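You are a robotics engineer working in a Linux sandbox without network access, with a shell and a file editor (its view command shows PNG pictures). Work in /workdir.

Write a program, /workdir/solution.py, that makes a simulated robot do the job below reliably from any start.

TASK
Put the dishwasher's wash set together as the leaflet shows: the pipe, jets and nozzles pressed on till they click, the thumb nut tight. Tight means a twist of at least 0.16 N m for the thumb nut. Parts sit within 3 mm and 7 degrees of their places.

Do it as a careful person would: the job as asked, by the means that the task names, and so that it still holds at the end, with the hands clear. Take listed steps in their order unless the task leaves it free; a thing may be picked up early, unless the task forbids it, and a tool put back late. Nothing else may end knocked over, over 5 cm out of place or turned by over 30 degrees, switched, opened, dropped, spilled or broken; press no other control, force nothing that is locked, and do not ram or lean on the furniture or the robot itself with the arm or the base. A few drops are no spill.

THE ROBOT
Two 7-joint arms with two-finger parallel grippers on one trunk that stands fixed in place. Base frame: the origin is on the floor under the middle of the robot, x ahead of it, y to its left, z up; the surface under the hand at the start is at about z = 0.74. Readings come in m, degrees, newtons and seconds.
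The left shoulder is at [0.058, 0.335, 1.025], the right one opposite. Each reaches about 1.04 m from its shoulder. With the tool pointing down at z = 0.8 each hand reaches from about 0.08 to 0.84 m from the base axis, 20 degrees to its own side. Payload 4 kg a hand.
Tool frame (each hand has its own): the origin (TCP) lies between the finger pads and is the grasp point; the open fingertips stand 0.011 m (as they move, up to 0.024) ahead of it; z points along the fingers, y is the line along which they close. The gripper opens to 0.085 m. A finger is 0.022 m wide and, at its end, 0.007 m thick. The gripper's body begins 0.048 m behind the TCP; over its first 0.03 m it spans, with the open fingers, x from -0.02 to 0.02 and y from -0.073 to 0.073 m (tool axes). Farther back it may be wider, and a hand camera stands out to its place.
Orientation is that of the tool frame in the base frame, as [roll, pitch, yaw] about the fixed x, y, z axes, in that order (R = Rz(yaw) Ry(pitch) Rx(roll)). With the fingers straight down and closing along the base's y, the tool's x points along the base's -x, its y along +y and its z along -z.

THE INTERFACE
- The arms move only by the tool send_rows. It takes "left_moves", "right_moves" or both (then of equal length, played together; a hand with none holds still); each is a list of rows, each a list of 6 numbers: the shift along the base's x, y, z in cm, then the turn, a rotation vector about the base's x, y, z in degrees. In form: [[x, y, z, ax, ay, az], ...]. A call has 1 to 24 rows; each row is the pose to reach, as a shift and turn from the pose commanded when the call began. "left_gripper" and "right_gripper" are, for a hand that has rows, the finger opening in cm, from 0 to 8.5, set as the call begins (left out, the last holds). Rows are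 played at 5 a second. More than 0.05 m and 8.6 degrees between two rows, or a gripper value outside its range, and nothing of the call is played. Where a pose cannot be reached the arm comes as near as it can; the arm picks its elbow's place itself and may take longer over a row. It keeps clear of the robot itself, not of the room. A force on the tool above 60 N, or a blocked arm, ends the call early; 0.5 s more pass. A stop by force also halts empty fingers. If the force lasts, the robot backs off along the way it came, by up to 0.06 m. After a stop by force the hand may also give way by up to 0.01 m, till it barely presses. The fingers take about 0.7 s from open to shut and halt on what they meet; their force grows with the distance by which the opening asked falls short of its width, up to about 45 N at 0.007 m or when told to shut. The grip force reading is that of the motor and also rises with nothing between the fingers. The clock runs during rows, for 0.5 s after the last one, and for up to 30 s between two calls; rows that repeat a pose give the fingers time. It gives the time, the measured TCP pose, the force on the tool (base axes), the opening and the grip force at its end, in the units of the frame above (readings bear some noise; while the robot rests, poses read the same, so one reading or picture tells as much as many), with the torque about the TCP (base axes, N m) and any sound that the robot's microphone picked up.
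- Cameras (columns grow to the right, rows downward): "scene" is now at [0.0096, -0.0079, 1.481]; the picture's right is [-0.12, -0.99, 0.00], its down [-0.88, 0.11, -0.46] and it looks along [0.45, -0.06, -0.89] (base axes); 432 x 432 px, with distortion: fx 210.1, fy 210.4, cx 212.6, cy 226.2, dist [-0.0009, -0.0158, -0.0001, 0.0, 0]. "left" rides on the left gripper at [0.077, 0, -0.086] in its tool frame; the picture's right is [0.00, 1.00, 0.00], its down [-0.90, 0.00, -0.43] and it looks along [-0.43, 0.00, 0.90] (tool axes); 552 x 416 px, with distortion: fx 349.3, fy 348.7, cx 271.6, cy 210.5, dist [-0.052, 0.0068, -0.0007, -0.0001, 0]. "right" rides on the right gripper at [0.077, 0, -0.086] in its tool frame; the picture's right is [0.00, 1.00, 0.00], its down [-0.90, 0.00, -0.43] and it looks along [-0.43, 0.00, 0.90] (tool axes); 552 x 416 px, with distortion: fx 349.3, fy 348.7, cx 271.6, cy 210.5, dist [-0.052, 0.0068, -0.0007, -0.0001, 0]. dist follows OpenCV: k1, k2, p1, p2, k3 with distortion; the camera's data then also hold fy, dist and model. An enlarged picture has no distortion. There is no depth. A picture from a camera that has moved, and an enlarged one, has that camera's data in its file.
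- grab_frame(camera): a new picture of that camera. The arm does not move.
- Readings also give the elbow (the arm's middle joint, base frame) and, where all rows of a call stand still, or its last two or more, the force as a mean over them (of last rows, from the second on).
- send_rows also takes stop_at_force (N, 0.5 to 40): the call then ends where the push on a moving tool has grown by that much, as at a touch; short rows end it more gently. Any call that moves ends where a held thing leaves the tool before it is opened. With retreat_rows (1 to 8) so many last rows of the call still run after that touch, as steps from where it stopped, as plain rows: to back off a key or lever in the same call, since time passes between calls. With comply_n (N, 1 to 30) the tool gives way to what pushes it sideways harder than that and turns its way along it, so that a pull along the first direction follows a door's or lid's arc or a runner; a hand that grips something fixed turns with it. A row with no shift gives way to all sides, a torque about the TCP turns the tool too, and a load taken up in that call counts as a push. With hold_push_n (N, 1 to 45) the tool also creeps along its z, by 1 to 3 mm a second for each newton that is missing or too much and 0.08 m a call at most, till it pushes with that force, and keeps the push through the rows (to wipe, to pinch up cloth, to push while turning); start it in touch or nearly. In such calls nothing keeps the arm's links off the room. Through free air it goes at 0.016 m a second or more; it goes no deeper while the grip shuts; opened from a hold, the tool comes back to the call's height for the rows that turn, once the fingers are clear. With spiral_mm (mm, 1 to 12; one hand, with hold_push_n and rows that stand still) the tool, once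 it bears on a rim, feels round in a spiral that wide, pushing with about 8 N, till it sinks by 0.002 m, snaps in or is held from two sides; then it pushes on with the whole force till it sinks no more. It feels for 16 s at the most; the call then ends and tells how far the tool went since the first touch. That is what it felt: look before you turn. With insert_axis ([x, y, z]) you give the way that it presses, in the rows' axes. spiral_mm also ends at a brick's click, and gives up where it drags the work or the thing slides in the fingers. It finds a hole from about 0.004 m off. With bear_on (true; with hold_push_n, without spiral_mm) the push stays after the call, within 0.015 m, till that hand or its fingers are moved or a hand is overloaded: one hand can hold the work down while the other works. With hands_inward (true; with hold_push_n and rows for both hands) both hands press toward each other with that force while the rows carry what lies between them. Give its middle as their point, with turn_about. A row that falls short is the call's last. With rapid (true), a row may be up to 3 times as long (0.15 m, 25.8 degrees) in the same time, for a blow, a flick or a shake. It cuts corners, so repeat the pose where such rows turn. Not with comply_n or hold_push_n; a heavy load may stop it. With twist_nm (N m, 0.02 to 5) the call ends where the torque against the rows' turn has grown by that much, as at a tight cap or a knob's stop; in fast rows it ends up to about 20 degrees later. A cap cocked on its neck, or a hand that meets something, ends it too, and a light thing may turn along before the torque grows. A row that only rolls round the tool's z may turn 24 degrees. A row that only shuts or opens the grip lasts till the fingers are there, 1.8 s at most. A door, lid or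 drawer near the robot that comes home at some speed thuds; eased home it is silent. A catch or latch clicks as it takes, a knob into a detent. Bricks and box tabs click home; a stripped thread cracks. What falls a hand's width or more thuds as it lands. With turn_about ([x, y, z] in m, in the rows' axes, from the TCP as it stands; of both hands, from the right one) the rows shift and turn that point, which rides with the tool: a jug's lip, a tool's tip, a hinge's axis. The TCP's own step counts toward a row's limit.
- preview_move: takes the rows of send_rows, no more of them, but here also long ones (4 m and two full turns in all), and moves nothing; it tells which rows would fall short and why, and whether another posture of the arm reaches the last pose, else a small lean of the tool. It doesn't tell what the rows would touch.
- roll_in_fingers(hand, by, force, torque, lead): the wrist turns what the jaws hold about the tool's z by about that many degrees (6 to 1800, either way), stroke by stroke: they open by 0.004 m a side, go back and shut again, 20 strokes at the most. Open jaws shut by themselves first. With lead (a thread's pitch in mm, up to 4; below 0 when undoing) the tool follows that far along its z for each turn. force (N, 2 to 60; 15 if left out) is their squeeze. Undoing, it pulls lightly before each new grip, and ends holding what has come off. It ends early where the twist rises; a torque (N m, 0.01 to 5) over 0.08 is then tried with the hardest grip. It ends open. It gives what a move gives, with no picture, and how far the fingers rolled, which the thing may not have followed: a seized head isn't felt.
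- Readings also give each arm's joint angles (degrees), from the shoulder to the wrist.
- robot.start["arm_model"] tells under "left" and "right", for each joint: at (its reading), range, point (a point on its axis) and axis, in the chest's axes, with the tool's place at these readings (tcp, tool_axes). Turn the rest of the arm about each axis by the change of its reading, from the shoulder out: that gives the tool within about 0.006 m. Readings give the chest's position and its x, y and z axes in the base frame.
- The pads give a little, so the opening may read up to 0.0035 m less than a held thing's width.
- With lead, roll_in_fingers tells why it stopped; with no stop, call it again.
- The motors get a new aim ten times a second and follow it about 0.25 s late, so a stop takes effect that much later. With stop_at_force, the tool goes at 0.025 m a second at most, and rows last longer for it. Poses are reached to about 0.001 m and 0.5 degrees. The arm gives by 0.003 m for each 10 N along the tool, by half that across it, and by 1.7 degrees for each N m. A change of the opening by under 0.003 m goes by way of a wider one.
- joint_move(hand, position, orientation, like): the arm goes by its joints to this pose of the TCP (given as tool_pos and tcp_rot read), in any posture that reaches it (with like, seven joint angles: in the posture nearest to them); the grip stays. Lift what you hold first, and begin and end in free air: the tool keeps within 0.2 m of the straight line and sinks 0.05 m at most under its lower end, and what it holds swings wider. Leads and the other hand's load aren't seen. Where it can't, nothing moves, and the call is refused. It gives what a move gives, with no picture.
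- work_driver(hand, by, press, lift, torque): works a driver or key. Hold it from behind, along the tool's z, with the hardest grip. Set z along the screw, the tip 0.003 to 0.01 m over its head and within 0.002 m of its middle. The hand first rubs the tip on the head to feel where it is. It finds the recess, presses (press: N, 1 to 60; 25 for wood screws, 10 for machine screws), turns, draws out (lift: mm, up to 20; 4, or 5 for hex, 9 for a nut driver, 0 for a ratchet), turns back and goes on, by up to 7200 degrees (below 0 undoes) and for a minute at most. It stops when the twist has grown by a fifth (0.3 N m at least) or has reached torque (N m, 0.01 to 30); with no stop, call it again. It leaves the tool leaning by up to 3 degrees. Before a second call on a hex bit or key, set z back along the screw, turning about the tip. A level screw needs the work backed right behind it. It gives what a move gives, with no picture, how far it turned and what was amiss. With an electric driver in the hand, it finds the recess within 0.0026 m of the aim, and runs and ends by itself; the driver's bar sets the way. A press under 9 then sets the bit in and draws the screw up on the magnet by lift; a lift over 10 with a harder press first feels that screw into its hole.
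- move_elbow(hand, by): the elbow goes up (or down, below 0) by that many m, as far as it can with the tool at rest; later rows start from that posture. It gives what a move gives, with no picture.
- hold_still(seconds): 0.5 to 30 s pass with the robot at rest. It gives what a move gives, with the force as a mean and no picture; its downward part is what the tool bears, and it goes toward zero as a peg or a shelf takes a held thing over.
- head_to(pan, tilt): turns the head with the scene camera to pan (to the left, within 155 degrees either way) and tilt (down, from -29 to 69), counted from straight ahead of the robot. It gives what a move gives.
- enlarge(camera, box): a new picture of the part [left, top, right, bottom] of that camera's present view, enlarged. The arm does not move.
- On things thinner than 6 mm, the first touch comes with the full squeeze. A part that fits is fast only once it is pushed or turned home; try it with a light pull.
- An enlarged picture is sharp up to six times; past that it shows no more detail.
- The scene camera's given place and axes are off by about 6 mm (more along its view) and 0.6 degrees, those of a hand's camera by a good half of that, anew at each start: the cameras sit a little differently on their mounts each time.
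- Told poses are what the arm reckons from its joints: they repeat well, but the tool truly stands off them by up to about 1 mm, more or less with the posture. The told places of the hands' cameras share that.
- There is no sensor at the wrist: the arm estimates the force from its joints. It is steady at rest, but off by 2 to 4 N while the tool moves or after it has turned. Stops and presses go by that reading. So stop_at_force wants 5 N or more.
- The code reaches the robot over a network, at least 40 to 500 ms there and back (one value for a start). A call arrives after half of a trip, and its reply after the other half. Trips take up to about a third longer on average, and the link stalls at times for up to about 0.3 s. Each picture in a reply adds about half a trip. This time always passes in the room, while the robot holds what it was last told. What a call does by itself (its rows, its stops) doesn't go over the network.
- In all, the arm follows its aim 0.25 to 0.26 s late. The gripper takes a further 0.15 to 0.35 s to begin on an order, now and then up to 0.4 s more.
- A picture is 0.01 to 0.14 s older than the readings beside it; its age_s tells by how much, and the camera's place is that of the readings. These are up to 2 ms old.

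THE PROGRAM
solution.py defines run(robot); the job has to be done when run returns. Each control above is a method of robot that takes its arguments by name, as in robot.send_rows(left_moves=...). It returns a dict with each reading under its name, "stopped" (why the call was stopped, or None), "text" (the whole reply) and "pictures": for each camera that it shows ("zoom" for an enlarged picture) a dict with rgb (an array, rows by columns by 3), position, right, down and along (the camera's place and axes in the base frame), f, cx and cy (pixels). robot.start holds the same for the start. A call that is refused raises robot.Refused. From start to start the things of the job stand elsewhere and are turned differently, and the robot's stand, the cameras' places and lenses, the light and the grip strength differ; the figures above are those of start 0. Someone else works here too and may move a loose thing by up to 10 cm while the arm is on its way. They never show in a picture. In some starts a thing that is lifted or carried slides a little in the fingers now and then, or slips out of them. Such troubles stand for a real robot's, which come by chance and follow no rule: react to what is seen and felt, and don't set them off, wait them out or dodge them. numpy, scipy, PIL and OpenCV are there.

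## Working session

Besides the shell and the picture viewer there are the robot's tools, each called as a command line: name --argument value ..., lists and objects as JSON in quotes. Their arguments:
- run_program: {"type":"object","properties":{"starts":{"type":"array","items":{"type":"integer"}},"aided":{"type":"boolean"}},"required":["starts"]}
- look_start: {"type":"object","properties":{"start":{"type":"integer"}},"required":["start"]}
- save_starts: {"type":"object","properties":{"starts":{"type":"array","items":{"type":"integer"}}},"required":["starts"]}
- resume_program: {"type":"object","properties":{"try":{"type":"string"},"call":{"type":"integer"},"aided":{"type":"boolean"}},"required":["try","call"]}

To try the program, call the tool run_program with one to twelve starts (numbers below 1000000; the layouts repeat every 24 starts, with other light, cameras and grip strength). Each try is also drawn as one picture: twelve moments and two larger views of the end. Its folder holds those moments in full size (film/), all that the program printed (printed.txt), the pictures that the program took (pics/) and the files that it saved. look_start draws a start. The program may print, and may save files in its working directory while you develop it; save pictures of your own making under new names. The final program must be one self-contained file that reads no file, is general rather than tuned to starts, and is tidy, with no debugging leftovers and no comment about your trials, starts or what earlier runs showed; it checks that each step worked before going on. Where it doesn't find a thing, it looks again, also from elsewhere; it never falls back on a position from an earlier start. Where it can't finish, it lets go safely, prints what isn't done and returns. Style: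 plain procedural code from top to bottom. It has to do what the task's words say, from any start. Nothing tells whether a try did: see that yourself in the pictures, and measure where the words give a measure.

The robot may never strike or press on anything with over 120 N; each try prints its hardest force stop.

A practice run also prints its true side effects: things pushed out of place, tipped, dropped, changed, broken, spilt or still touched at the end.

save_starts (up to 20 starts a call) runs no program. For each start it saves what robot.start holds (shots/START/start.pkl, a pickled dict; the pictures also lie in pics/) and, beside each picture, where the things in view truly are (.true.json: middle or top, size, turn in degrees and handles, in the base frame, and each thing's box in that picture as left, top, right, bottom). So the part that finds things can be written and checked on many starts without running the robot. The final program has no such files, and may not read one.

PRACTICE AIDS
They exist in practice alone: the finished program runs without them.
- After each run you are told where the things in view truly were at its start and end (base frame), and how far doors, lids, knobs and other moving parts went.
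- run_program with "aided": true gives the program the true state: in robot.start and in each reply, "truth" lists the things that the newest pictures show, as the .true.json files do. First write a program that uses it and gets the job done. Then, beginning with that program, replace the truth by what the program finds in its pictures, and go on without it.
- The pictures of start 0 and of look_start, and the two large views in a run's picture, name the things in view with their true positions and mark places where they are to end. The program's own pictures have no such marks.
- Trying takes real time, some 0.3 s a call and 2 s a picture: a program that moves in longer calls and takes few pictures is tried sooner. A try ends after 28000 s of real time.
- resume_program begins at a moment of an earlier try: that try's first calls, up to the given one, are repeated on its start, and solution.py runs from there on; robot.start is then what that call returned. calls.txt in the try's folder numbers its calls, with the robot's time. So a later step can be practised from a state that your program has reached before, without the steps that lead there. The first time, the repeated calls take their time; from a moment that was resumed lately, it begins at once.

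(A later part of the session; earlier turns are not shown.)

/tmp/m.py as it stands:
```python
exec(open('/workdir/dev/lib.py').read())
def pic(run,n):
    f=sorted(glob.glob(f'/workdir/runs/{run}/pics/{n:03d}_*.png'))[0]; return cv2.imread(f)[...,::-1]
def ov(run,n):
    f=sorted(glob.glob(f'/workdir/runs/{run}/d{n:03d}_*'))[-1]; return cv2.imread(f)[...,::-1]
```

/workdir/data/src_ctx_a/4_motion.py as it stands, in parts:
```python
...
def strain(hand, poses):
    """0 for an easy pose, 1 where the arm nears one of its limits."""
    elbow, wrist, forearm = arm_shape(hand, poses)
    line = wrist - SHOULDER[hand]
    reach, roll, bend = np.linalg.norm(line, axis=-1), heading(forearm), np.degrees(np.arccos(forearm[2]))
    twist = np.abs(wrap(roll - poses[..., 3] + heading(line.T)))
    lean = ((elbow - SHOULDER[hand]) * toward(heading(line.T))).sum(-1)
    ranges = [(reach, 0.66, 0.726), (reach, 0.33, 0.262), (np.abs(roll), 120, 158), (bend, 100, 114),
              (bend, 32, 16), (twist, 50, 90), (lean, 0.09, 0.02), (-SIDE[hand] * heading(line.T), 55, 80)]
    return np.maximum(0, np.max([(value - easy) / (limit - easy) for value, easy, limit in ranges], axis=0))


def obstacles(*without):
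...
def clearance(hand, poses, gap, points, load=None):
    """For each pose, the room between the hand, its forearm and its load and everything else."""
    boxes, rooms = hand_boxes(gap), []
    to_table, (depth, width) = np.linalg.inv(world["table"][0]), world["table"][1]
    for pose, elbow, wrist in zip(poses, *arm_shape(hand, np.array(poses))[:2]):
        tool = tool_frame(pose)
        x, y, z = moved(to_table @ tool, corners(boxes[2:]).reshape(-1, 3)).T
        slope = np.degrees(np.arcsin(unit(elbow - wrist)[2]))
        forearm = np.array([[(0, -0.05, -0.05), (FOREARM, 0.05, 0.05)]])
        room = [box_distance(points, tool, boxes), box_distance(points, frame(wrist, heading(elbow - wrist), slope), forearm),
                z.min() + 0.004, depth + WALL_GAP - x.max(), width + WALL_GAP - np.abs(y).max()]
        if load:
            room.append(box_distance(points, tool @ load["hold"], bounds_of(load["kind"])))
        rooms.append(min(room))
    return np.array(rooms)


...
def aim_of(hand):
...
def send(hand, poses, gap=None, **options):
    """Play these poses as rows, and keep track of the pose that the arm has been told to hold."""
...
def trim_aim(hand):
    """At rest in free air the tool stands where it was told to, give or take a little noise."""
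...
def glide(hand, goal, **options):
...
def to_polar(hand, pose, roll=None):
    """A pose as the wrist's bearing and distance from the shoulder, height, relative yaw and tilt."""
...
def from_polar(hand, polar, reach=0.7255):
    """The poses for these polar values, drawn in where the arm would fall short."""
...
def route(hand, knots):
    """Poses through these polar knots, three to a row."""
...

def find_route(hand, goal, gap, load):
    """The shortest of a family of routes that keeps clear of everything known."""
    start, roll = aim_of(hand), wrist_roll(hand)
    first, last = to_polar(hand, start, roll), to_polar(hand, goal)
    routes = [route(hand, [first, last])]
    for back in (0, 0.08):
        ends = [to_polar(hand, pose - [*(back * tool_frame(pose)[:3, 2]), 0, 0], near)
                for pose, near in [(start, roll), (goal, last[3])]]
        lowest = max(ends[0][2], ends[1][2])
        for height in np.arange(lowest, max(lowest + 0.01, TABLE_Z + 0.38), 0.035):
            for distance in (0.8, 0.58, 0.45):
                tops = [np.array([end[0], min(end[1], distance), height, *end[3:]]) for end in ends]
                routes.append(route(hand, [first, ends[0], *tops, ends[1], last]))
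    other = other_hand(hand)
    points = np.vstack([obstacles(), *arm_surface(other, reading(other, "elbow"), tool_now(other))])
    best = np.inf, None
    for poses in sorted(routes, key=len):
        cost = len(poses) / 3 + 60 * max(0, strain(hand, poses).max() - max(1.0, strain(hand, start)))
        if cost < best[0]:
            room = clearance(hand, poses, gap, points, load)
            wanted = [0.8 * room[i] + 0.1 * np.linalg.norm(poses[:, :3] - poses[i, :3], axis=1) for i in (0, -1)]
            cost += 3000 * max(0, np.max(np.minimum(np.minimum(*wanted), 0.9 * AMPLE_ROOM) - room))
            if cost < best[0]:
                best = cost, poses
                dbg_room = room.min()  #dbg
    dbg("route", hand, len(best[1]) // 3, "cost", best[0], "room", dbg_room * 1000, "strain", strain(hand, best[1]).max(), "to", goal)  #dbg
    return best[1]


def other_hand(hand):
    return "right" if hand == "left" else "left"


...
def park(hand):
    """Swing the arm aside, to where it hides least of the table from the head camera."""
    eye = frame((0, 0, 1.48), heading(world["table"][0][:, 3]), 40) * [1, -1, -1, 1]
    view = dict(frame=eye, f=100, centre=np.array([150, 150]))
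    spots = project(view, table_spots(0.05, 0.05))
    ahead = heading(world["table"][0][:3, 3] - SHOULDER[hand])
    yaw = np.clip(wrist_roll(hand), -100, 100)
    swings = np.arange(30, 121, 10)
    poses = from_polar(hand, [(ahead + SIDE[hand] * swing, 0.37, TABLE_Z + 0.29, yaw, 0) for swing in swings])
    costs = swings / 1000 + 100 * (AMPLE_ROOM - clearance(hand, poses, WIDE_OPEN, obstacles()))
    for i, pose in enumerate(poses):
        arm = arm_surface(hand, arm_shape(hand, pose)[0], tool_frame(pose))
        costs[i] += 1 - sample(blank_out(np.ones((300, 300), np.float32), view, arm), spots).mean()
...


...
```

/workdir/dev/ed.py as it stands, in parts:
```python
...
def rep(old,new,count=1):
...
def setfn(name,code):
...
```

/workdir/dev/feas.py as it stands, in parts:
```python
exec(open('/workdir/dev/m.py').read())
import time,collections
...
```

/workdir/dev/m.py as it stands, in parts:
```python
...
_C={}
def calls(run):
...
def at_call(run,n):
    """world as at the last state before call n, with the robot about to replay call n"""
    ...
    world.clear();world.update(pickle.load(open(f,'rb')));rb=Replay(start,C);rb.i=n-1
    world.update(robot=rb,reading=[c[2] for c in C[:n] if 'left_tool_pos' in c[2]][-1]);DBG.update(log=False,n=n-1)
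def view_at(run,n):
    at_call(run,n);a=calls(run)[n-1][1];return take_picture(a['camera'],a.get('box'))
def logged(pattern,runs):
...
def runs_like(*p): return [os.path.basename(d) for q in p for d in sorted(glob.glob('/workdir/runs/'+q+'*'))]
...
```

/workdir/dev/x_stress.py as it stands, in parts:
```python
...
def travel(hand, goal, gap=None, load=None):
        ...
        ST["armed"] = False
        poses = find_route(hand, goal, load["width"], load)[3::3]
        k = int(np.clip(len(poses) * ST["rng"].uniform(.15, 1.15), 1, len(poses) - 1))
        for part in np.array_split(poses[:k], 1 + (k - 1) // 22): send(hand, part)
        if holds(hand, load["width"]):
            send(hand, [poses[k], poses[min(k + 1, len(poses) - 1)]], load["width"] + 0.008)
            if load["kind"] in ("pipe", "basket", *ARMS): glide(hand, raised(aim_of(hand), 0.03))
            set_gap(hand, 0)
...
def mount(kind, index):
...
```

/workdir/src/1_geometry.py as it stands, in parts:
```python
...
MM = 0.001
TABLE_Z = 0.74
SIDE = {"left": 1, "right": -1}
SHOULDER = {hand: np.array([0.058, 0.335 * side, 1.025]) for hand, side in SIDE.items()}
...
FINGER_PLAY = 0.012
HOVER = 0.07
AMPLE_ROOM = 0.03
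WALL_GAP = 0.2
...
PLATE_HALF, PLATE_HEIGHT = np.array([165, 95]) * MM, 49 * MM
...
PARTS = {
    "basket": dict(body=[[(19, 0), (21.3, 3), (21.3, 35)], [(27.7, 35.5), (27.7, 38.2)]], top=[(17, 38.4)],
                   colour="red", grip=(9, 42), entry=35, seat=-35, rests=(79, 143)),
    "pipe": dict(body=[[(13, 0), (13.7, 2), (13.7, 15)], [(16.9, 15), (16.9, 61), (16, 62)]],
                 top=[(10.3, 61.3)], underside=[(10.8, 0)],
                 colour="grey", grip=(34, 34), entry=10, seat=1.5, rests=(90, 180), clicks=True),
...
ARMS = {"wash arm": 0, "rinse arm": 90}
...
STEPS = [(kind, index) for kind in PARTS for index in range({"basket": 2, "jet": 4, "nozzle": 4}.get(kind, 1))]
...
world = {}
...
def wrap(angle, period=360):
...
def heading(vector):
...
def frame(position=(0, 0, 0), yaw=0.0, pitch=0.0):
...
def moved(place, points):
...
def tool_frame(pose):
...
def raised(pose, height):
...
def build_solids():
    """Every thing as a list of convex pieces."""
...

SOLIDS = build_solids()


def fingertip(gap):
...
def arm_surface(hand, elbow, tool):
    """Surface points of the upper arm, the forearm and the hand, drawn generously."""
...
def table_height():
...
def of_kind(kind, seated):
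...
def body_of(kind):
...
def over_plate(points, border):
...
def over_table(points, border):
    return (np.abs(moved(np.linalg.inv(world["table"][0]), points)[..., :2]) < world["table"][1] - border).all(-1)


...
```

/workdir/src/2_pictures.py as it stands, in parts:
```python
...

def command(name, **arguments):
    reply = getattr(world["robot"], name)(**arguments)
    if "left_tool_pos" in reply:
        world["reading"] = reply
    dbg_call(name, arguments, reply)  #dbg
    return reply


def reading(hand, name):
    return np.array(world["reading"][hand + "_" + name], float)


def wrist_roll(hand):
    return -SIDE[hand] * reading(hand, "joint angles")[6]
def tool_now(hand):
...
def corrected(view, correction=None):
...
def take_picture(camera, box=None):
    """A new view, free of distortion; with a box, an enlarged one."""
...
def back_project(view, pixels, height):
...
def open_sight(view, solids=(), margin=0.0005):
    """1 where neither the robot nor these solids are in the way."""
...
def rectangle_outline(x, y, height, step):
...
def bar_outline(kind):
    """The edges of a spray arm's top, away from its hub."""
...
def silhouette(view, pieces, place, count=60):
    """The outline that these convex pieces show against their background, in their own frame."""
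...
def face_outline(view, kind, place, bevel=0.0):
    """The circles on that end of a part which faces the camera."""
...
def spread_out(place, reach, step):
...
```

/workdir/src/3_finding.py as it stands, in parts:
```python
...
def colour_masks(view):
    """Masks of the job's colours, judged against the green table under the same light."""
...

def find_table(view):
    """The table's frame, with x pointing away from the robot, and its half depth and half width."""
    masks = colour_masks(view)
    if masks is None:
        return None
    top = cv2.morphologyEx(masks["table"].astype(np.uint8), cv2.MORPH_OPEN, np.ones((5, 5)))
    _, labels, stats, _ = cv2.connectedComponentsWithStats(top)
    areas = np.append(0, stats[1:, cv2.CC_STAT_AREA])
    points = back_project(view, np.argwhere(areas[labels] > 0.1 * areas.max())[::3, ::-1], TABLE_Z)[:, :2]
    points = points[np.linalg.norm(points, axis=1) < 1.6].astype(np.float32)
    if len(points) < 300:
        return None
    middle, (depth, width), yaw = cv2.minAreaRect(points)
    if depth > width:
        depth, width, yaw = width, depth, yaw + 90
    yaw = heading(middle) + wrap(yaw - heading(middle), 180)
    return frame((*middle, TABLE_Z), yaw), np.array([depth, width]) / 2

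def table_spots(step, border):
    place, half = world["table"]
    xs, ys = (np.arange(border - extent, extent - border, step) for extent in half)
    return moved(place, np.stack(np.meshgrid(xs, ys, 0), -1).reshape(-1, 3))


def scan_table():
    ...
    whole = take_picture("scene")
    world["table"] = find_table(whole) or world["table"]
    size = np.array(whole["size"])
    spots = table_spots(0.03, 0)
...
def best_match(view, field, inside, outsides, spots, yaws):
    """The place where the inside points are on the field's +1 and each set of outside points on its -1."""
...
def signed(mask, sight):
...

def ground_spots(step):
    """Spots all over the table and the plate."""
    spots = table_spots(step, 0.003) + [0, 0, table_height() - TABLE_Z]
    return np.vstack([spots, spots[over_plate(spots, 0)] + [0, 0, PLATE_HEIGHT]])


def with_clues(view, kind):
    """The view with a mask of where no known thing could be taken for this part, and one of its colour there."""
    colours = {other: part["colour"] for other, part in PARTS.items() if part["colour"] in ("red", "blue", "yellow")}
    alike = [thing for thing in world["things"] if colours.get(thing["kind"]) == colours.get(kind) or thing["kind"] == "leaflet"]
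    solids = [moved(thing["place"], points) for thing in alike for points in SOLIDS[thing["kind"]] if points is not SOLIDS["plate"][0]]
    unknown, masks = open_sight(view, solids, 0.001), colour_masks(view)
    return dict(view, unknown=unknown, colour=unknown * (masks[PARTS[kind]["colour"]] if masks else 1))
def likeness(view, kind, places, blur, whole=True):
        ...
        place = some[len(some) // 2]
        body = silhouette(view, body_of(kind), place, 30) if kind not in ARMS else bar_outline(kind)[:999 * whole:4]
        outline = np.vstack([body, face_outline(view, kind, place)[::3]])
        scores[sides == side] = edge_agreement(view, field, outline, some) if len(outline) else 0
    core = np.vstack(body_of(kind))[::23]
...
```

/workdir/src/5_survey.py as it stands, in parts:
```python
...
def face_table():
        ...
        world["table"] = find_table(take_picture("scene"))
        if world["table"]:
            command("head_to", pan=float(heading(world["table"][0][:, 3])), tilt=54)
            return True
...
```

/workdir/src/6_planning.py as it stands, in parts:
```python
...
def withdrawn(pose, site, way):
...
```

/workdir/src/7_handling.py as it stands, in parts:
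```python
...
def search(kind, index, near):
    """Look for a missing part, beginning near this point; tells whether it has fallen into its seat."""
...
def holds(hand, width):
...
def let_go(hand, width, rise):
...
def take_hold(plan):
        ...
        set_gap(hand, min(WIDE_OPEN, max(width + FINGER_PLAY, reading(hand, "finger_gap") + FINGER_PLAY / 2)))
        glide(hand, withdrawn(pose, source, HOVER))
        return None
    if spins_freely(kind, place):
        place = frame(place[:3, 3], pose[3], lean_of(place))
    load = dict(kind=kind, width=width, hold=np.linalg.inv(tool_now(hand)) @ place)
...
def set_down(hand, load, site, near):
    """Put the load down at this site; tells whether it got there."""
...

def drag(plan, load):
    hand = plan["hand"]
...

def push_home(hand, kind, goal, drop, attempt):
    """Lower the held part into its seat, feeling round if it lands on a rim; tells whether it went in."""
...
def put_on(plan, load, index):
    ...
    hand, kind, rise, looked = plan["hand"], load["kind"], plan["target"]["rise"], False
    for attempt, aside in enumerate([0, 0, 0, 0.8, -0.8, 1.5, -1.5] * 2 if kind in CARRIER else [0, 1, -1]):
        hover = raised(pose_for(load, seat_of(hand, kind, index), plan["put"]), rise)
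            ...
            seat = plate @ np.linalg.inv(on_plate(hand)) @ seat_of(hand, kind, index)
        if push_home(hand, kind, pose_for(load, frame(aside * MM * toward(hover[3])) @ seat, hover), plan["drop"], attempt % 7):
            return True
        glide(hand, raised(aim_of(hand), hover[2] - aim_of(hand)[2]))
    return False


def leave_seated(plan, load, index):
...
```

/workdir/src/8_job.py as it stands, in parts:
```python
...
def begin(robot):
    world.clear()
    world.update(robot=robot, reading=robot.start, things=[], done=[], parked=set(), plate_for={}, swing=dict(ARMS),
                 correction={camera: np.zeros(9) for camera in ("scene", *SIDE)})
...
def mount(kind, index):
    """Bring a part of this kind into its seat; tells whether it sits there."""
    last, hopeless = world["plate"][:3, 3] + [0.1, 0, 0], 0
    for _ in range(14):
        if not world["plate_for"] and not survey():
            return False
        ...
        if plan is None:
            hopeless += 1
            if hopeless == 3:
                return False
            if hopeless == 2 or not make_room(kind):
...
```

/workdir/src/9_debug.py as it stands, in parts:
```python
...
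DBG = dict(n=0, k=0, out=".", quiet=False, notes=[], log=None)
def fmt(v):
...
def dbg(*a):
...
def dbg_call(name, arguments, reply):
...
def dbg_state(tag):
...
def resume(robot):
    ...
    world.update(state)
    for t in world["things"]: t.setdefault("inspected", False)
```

```bash
cd /workdir && cp -r src data/src_ctx_b && cat > /tmp/e.py <<'E'
exec(open('/workdir/dev/ed.py').read())
rep('TABLE_Z = 0.74\n','TABLE_Z, TABLE_HALF = 0.74, np.array([0.378, 0.65])\n')
rep('''np.linalg.inv(world["table"][0]), points)[..., :2]) < world["table"][1] - border)''','''np.linalg.inv(world["table"]), points)[..., :2]) < TABLE_HALF - border)''')
setfn('find_table','''
def find_table(view):
    """The table's frame, with x pointing away from the robot, or None."""
    masks = colour_masks(view)
    if masks is None:
        return None
    field = signed(masks["table"], open_sight(view))
    middle = np.median(back_project(view, np.argwhere(masks["table"])[:, ::-1], TABLE_Z), axis=0)
    score, place = 0, frame(middle, heading(middle))
    for size in (1, 0.3, 0.1):
        inside, outside = (rectangle_outline(*(TABLE_HALF / MM + side * (6 + 40 * size)), 0, 20)[:, 0] for side in (-1, 1))
        spots = np.array(spread_out(place, 0.4 * size, 0.02 * size))[:, :3, 3]
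        score, place = best_match(view, field, inside, [outside], spots, heading(place[:, 0]) + size * np.arange(-78, 79, 3))
    dbg("table", place, score)  #dbg
    return place if score > 0.15 else None
''')
setfn('table_spots','''
def table_spots(step, border):
    xs, ys = (np.arange(border - extent, extent - border, step) for extent in TABLE_HALF)
    return moved(world["table"], np.stack(np.meshgrid(xs, ys, 0), -1).reshape(-1, 3))
''')
rep('''    to_table, (depth, width) = np.linalg.inv(world["table"][0]), world["table"][1]
''','''    to_table, (back_wall, left_wall) = np.linalg.inv(world["table"]), TABLE_HALF + WALL_GAP
''')
rep('''depth + WALL_GAP - x.max(), width + WALL_GAP - np.abs(y).max()]''','''back_wall - x.max(), left_wall - y.max()]''')
rep('world["table"][0]','world["table"]',None)
rep('''    world["table"] = find_table(whole) or world["table"]
''','''    table = find_table(whole)
    world["table"] = world["table"] if table is None else table
''')
rep('''        if world["table"]:
''','''        if world["table"] is not None:
''')
# parking
rep('''    """Swing the arm aside, to where it hides least of the table from the head camera."""''','''    """Swing the arm aside, out of the other arm's way and out of the head camera's view of the table."""''')
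rep('''    for i, pose in enumerate(poses):
        arm = arm''','''    costs += np.maximum(0, 0.98 - np.linalg.norm(poses[:, :3] - SHOULDER[other_hand(hand)], axis=1))
    for i, pose in enumerate(poses):
        arm = arm''')
# failures
rep('''    """0 for an easy pose, 1 where the arm nears one of its limits."""''','''    """0 for an easy pose, 1 where the arm nears one of its limits or has failed several times."""''')
rep('''    return np.maximum(0, np.max([(value - easy) / (limit - easy) for value, easy, limit in ranges], axis=0))
''','''    result = np.maximum(0, np.max([(value - easy) / (limit - easy) for value, easy, limit in ranges], axis=0))
    for failed_hand, failed in world["setbacks"]:
        alike = (np.abs(wrap(poses - failed)) < [0.07, 0.07, 0.12, 40, 15]) & (failed_hand == hand)
        result = result + 0.15 * alike[..., :3].all(-1) + 0.5 * alike.all(-1)
    return result
''')
setfn('command','''
def command(name, **arguments):
    """Call the robot and keep its readings. A refused move counts as one that stopped at once."""
    try:
        reply = getattr(world["robot"], name)(**arguments)
    except world["robot"].Refused as refusal:
        dbg("REFUSED", name, refusal)  #dbg
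        return dict(stopped=str(refusal))
    if "left_tool_pos" in reply:
        world["reading"] = reply
    dbg_call(name, arguments, reply)  #dbg
    return reply
''')
setfn('travel','''
def follow_route(hand, goal, gap, load):
    """Returns why the hand was stopped on its way, or None."""
    poses = find_route(hand, goal, max(gap or 0, reading(hand, "finger_gap")), load)
    rows = [poses[1], *poses[3:-1:3], poses[-2], goal, goal]
    for part in np.array_split(rows, 1 + (len(rows) - 1) // 22):
        stopped = send(hand, part, gap)["stopped"]
        if stopped:
            break
    trim_aim(hand)
    return stopped


def recover_posture(hand, load):
    """Lift the hand and bring the arm back into its usual posture by its joints."""
    dbg("RECOVER", hand, reading(hand, "joint angles"))  #dbg
    bearing, distance, _, yaw, tilt = to_polar(hand, aim_of(hand))
    ahead = np.clip(bearing, -40, 40)
    lifted, easy = from_polar(hand, [(bearing, distance, TRAVEL_TOP, yaw, tilt), (ahead, 0.45, TRAVEL_TOP, 0, 0)], 0.68)
    follow_route(hand, lifted, None, load)
    orientation = Rotation.from_matrix(tool_frame(easy)[:3, :3]).as_euler("xyz", degrees=True)
    command("joint_move", hand=hand, position=easy[:3].tolist(), orientation=orientation.tolist(),
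            like=[float(-SIDE[hand] * ahead), 20, 0, 75, 0, 85, 0])
    world["aim"][hand] = tool_now(hand)


def travel(hand, goal, gap=None, load=None):
    """Go to a pose through free air; tells whether the hand got there."""
    wrist_flipped, hand_askew = reading(hand, "joint angles")[5] < 0, abs(tool_now(hand)[2, 1]) > 0.08
    if wrist_flipped or hand_askew:
        recover_posture(hand, load)
    stopped = follow_route(hand, goal, gap, load)
    arrived = not stopped and np.linalg.norm(tool_now(hand)[:3, 3] - goal[:3]) < 0.004
    if not arrived and "left the tool" not in str(stopped):
        world["setbacks"].append((hand, goal))
    return arrived
''')
rep('HOVER = 0.07\n','HOVER, TRAVEL_TOP = 0.07, TABLE_Z + 0.38\n')
setfn('find_route','''
def find_route(hand, goal, gap, load):
    """The best of a family of routes: short, clear of everything known and, with a load, low."""
    start, roll = aim_of(hand), wrist_roll(hand)
    first, last = to_polar(hand, start, roll), to_polar(hand, goal)
    routes = [route(hand, [first, last])]
    for back in (0, 0.08):
        ends = [to_polar(hand, pose - [*(back * tool_frame(pose)[:3, 2]), 0, 0], near)
                for pose, near in [(start, roll), (goal, last[3])]]
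        lowest = max(ends[0][2], ends[1][2])
        for share in (0, 0.3, 0.5, 0.7) if load and not back else (0,):
            foot = ends[0] + share * (ends[1] - ends[0]) * [1, 1, 0, 1, 1]
            for height in np.arange(lowest, max(lowest + 0.01, TRAVEL_TOP), 0.035):
                for distance in (0.8, 0.58, 0.45):
                    tops = [np.array([end[0], min(end[1], distance), height, *end[3:]]) for end in (foot, ends[1])]
                    routes.append(route(hand, [first, foot, *tops, ends[1], last]))
    other = other_hand(hand)
    points = np.vstack([obstacles(), *arm_surface(other, reading(other, "elbow"), tool_now(other))])
    lengths = [np.sum(1 + (15 * (poses[:, 2] - TABLE_Z) if load else 0 * poses[:, 2])) / 3 for poses in routes]
    best = np.inf, None
    for cost, poses in sorted(zip(lengths, routes), key=lambda pair: pair[0]):
        cost += 60 * max(0, strain(hand, poses).max() - max(1.0, strain(hand, start)))
        if cost < best[0]:
            room = clearance(hand, poses, gap, points, load)
            wanted = [0.8 * room[i] + 0.1 * np.linalg.norm(poses[:, :3] - poses[i, :3], axis=1) for i in (0, -1)]
            cost += 3000 * max(0, np.max(np.minimum(np.minimum(*wanted), 0.9 * AMPLE_ROOM) - room))
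            if cost < best[0]:
                best = cost, poses
                dbg_room = room.min()  #dbg
    dbg("route", hand, len(best[1]) // 3, "cost", best[0], "room", dbg_room * 1000, "strain", strain(hand, best[1]).max(), "z", best[1][:, 2].mean(), "to", goal)  #dbg
    return best[1]
''')
rep('''    lengths = [np.sum(1 + (15 * (poses[:, 2] - TABLE_Z) if load else 0 * poses[:, 2])) / 3 for poses in routes]
''','''    lengths = [len(poses) / 3 + (200 * (poses[:, 2].mean() - TABLE_Z) if load else 0) for poses in routes]
''')
rep('things=[], done=[], parked=set(),','things=[], done=[], setbacks=[], parked=set(),')
# wash arm as ground
setfn('ground_spots','''
def ground_spots(step):
    """Spots all over the table, the plate and the seated wash arm."""
    spots = table_spots(step, 0.003) + [0, 0, table_height() - TABLE_Z]
    levels = [spots, spots[over_plate(spots, 0)] + [0, 0, PLATE_HEIGHT]]
    for arm in of_kind("wash arm", True):
        length, width, _, top = np.array(PARTS["wash arm"]["bar"]) * MM
        x, y, z = moved(np.linalg.inv(arm["place"]), spots).T
        levels.append(spots[(np.abs(x) < length) & (np.abs(y) < width)] + [0, 0, top - z[0]])
    return np.vstack(levels)
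''')
rep('''    solids = [moved(thing["place"], points) for thing in alike for points in SOLIDS[thing["kind"]] if points is not SOLIDS["plate"][0]]
''','''    solids = [moved(thing["place"], points) for thing in alike for i, points in enumerate(SOLIDS[thing["kind"]])
              if not (thing["seated"] and (thing["kind"], i) in FLAT_PIECES)]
''')
rep('''SOLIDS = build_solids()
''','''SOLIDS = build_solids()
FLAT_PIECES = [("plate", 0), ("wash arm", 1)]
''')
rep('''        body = silhouette(view, body_of(kind), place, 30) if kind not in ARMS else bar_outline(kind)[:999 * whole:4]
        outline = np.vstack([body, face_outline(view, kind, place)[::3]])
''','''        outline = face_outline(view, kind, place)[::3]
        if kind not in ARMS:
            outline = np.vstack([outline, silhouette(view, body_of(kind), place, 30)])
        elif whole:
            outline = np.vstack([outline, bar_outline(kind)[::4]])
''')
# bounded retries, safe let-go
rep('[0, 0, 0, 0.8, -0.8, 1.5, -1.5] * 2 if','[0, 0, 0, 0.8, -0.8, 1.5, -1.5] if')
rep('attempt % 7)','attempt)')
rep('''        glide(hand, raised(aim_of(hand), hover[2] - aim_of(hand)[2]))
    return False
''','''        glide(hand, raised(aim_of(hand), hover[2] - aim_of(hand)[2]))
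    world["setbacks"].append((hand, plan["put"]))
    return False
''')
rep('''        glide(hand, withdrawn(pose, source, HOVER))
        return None
''','''        glide(hand, withdrawn(pose, source, HOVER))
        world["setbacks"].append((hand, pose))
        return None
''')
rep('''def drag(plan, load):''','''def put_back(plan, load):
    """Set the load down where it was taken or, failing that, on what lies below it."""
    hand, width = plan["hand"], load["width"]
    for _ in range(2):
        if holds(hand, width):
            set_down(hand, load, plan["source"], plan["pick"])
    if holds(hand, width):
        glide(hand, raised(aim_of(hand), TABLE_Z - aim_of(hand)[2]), stop_at_force=8)
        let_go(hand, width, HOVER)


def drag(plan, load):''')
rep('''    if holds(hand, load["width"]):
        set_down(hand, load, plan["source"], plan["pick"])
    if reading''','''    put_back(plan, load)
    if reading''')
rep('''    last, hopeless = world["plate"][:3, 3] + [0.1, 0, 0], 0
''','''    last, hopeless = world["plate"][:3, 3] + [0.1, 0, 0], 0
    world["setbacks"].clear()
''')
rep('''            hopeless += 1
''','''            hopeless += 1
            world["setbacks"].clear()
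''')
rep('''    for t in world["things"]: t.setdefault("inspected", False)''','''    if isinstance(world["table"], tuple): world["table"] = world["table"][0]''')
E
python /tmp/e.py && python - <<'E'
s=open('/workdir/dev/m.py').read()
s=s.replace(";DBG.update(log=False,n=n-1)",";DBG.update(log=False,n=n-1)\n    world.setdefault('setbacks',[])\n    if isinstance(world['table'],tuple): world['table']=world['table'][0]")
open('/workdir/dev/m.py','w').write(s)
E
cat > /tmp/t.py <<'E'
exec(open('/workdir/dev/m.py').read())
for run in runs_like('022'):
    ns=[n for n in range(1,12) if calls(run)[n-1][0]=='grab_frame' and calls(run)[n-1][1]['camera']=='scene']
    out=[]
    for n in ns:
        v=view_at(run,n) if n>1 else None
        if v is None:
            at_call(run,2); world['robot'].i=0; world['reading']=_C[run][0]; v=take_picture('scene')
        t0=time.time();T=find_table(corrected(v,np.zeros(9)));out.append(open('/tmp/o/log.txt').readlines()[-1].split('table')[1].strip())
    print(run[-2:],fmt(world['table']),*out,'%.1fs'%(time.time()-t0))
    del _C[run]
E
python /tmp/t.py
```

```text
48 <646.8 -102.8 740.0 y-1.1 t0.0> <655.0 -103.7 740.0 y-1.1 t0.0> 0.53 <653.0 -101.7 740.0 y-1.0 t0.0> 0.601 3.5s
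49 <570.8 406.3 740.0 y0.4 t0.0> <572.9 411.4 740.0 y0.2 t0.0> 0.398 <573.4 409.2 740.0 y0.1 t0.0> 0.521 2.3s
50 <683.6 1.4 740.0 y0.8 t0.0> <674.2 3.9 740.0 y1.0 t0.0> 0.49 <675.1 2.6 740.0 y0.7 t0.0> 0.551 2.4s
51 <709.9 69.7 740.0 y-0.4 t0.0> <708.8 69.7 740.0 y-0.4 t0.0> 0.504 <709.5 70.3 740.0 y-0.4 t0.0> 0.656 2.1s
52 <599.5 -44.9 740.0 y0.6 t0.0> <602.4 -41.2 740.0 y0.7 t0.0> 0.532 <602.9 -43.7 740.0 y0.4 t0.0> 0.64 2.6s
53 <653.3 -79.3 740.0 y0.4 t0.0> <655.0 -76.9 740.0 y0.5 t0.0> 0.502 <655.6 -75.4 740.0 y0.5 t0.0> 0.621 1.9s
54 <769.6 -115.5 740.0 y0.1 t0.0> <768.1 -112.9 740.0 y-0.3 t0.0> 0.478 <767.4 -116.3 740.0 y-0.1 t0.0> 0.576 1.8s
55 <675.5 25.4 740.0 y0.3 t0.0> <668.1 23.8 740.0 y0.5 t0.0> 0.519 <669.6 23.6 740.0 y0.2 t0.0> 0.598 2.4s
56 <704.9 169.4 740.0 y0.7 t0.0> <707.9 170.4 740.0 y0.5 t0.0> 0.482 <707.4 169.3 740.0 y0.5 t0.0> 0.561 2.3s
57 <759.1 13.1 740.0 y-0.0 t0.0> <759.5 12.4 740.0 y-0.2 t0.0> 0.574 <759.7 13.3 740.0 y-0.1 t0.0> 0.711 2.4s
58 <634.2 -547.6 740.0 y-44.3 t0.0> <597.0 -594.0 740.0 y-45.1 t0.0> 0.219 <595.2 -595.8 740.0 y-44.9 t0.0> 0.426 2.2s
59 <721.8 377.2 740.0 y-1.0 t0.0> <718.3 373.7 740.0 y-0.6 t0.0> 0.423 <717.4 375.2 740.0 y-0.8 t0.0> 0.58 2.3s
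```

```bash
cd /workdir && sed -i 's/return place if score > 0.15 else None/return place if score > 0.1 else None/' src/3_finding.py && cat > dev/x_res.py <<'E'
def run(robot):
    resume(robot)
    world["aim"] = {hand: tool_now(hand) for hand in SIDE}
    world["parked"].clear()
    for kind, index in [s for s in STEPS if s not in world["done"]][:1]:
        shut = [h for h in SIDE if reading(h, "finger_gap") < 0.003]
        dbg_state((kind, index))
        if shut:
            world["things"] = [t for t in world["things"] if t["seated"] or t["kind"] != kind]
            world["parked"].add(other_hand(shut[0]))
            search(kind, index, tool_now(shut[0])[:3, 3])
        ok = mount(kind, index); print(kind, index, ok)
    dbg_state("end")
E
ls runs/022_start55/state* runs/022_start52/state* | tr '\n' ' '; python dev/build.py dev dev/x_res.py state=runs/022_start55/state239.pkl
```

```text
runs/022_start52/state030.pkl runs/022_start52/state044.pkl runs/022_start52/state092.pkl runs/022_start52/state105.pkl runs/022_start52/state119.pkl runs/022_start52/state132.pkl runs/022_start52/state146.pkl runs/022_start52/state160.pkl runs/022_start52/state174.pkl runs/022_start52/state250.pkl runs/022_start52/state485.pkl runs/022_start55/state030.pkl runs/022_start55/state053.pkl runs/022_start55/state068.pkl runs/022_start55/state081.pkl runs/022_start55/state095.pkl runs/022_start55/state108.pkl runs/022_start55/state131.pkl runs/022_start55/state165.pkl runs/022_start55/state191.pkl runs/022_start55/state239.pkl runs/022_start55/state255.pkl 2181 lines
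```

resume_program --try "022_start55" --call 239

```text
start 55: the program ran to its end; ended at 539 s after 17 calls; force stops 0; side effects: none; picture: runs/023_start55/film.png
truly, at the start (base frame, m): sump plate middle [0.441, -0.019, 0.844], turned -90.0 degrees; filter basket middle [0.594, 0.422, 0.768], turned -96.0 degrees; filter basket middle [0.409, -0.407, 0.768], turned 109.0 degrees; bearing ring middle [0.458, 0.489, 0.745], turned -140.0 degrees; wash arm middle [0.62, 0.236, 0.752], turned 9.0 degrees; spacer middle [0.739, 0.06, 0.752], turned 149.0 degrees; rinse arm middle [0.702, -0.319, 0.75], turned -71.0 degrees; overflow pipe middle [0.576, -0.515, 0.771], turned 83.0 degrees; wash jet middle [0.396, 0.289, 0.748], turned 33.0 degrees; wash jet middle [0.689, 0.013, 0.748], turned 89.0 degrees; wash jet middle [0.33, 0.212, 0.748], turned 144.0 degrees; wash jet middle [0.609, 0.062, 0.748], turned -84.0 degrees; rinse nozzle middle [0.49, -0.292, 0.748], turned -17.0 degrees; rinse nozzle middle [0.589, -0.259, 0.748], turned 155.0 degrees; rinse nozzle middle [0.553, -0.376, 0.748], turned 27.0 degrees; rinse nozzle middle [0.666, -0.138, 0.748], turned -79.0 degrees
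truly, at the end (base frame, m): sump plate middle [0.441, -0.019, 0.844], turned -90.0 degrees; filter basket middle [0.402, 0.091, 0.782], turned -90.0 degrees; filter basket middle [0.4, -0.129, 0.782], turned -90.0 degrees; wash arm middle [0.461, -0.019, 0.88], turned -91.0 degrees; spacer middle [0.461, -0.019, 0.904], turned 134.0 degrees; rinse arm middle [0.702, -0.319, 0.75], turned -71.0 degrees; overflow pipe middle [0.383, -0.019, 0.821], turned 128.0 degrees; wash jet middle [0.463, 0.106, 0.893], turned 22.0 degrees; wash jet middle [0.458, -0.144, 0.893], turned 2.0 degrees; wash jet middle [0.459, -0.084, 0.893], turned 128.0 degrees; wash jet middle [0.462, 0.046, 0.893], turned -128.0 degrees; rinse nozzle middle [0.49, -0.292, 0.748], turned -17.0 degrees; rinse nozzle middle [0.589, -0.259, 0.748], turned 155.0 degrees; rinse nozzle middle [0.666, -0.138, 0.748], turned -79.0 degrees; thumb nut middle [0.337, -0.489, 0.748], turned 85.0 degrees
spacer 0 True
```

```bash
cd /workdir && head -12 runs/023_start55/log.txt | cut -c1-220; python dev/build.py dev dev/x_res.py state=runs/022_start52/state250.pkl
```

```text
0 492 ===== ('spacer', 0)
0 492 plan left seat 2.07 0.024 [735.9 58.5 774.9 y-165 t-20] [457.5 -19.5 926.9 y180 t-20] 0 
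0 492 route right 13 cost 13.3 room 30 strain 0.107 z 0.995 to [297.2 -617.3 1030.0 y29 t0]
1 499 RECOVER left (-40 79.5 -129 93.5 -105 -117 176)
1 499 route left 3 cost 3.33 room 30 strain 0 z 1.06 to [508.1 342.8 1120.0 y-58 t10]
2 500    >  {} [506.4 341.2 1010.2 y-57 t10] F (0.1 2.9 -0.5) T (-0.35 0.16 -0.06) gap 85.1 left hand out of reach, approached as far as the arm can: row 2 (row 2: joint 6, 7 at its end (1 is at the sho
3 512    > joint_move {'hand': 'left', 'position': [0.5043304828098957, 0.39235067667155704, 1.12], 'orientation': [180.0, 0.0, 7.322028236954066], 'like': [-7.322028236954068, 20, 0, 75, 0, 85, 0]} [504.3 392.5 1119.8 y
3 512 route left 23 cost 23.3 room 30 strain 0.004 z 0.982 to [735.9 58.5 844.9 y-165 t-20]
6 519 seen left rinse arm 0.15 (743 62); spacer 0.90 (739 60)
7 519 measured spacer <739.0 60.4 740.4 y0.0 t0.0> 0.958
8 523    >  {'stop_at_force': 12} [735.5 59.6 774.5 y-165 t-20] F (-0.8 -0.3 0.1) T (-0.01 -0.08 -0.1) gap 36.3
9 524 gripped (-0.556 -0.235 0.593) 24.1 (-0.6 0.3 -0.5)
2181 lines
```

resume_program --try "022_start52" --call 260

```text
start 52: the program ran to its end; ended at 591 s after 42 calls; force stops 0; side effects: none; picture: runs/024_start52/film.png
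truly, at the start (base frame, m): sump plate middle [0.42, -0.054, 0.844], turned -90.0 degrees; filter basket middle [0.618, 0.087, 0.768], turned 39.0 degrees; filter basket middle [0.608, -0.159, 0.768], turned -106.0 degrees; bearing ring middle [0.388, 0.327, 0.745], turned -59.0 degrees; wash arm middle [0.517, 0.305, 0.752], turned -96.0 degrees; spacer middle [0.299, 0.209, 0.752], turned -80.0 degrees; rinse arm middle [0.774, -0.276, 0.75], turned 158.0 degrees; overflow pipe middle [0.406, -0.476, 0.771], turned 27.0 degrees; wash jet middle [0.313, 0.155, 0.748], turned 8.0 degrees; wash jet middle [0.296, 0.322, 0.748], turned -15.0 degrees; wash jet middle [0.435, 0.264, 0.748], turned -55.0 degrees; wash jet middle [0.422, 0.172, 0.748], turned 117.0 degrees; rinse nozzle middle [0.415, -0.355, 0.748], turned 84.0 degrees; rinse nozzle middle [0.334, -0.248, 0.748], turned -31.0 degrees; thumb nut middle [0.393, -0.275, 0.748], turned -162.0 degrees
truly, at the end (base frame, m): sump plate middle [0.42, -0.054, 0.844], turned -90.0 degrees; filter basket middle [0.379, 0.057, 0.782], turned -90.0 degrees; filter basket middle [0.38, -0.164, 0.782], turned -90.0 degrees; bearing ring middle [0.44, -0.054, 0.863], turned -102.0 degrees; wash arm middle [0.44, -0.054, 0.88], turned -90.0 degrees; spacer middle [0.44, -0.054, 0.904], turned -66.0 degrees; rinse arm middle [0.774, -0.276, 0.75], turned 158.0 degrees; overflow pipe middle [0.362, -0.054, 0.821], turned 132.0 degrees; wash jet middle [0.439, -0.119, 0.893], turned -6.0 degrees; wash jet middle [0.439, -0.179, 0.893], turned 147.0 degrees; wash jet middle [0.44, 0.071, 0.893], turned -85.0 degrees; wash jet middle [0.44, 0.011, 0.893], turned 117.0 degrees; rinse nozzle middle [0.415, -0.355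, 0.748], turned 84.0 degrees; rinse nozzle middle [0.334, -0.248, 0.748], turned -31.0 degrees; rinse nozzle middle [0.3, -0.3, 0.748], turned 39.0 degrees; thumb nut middle [0.393, -0.275, 0.748], turned -162.0 degrees
spacer 0 True
```

```bash
cd /workdir && python dev/build.py dev && df -h /workdir | tail -1
```

```text
2165 lines
/dev/vda        252G  5.6G   76G   7% /
```

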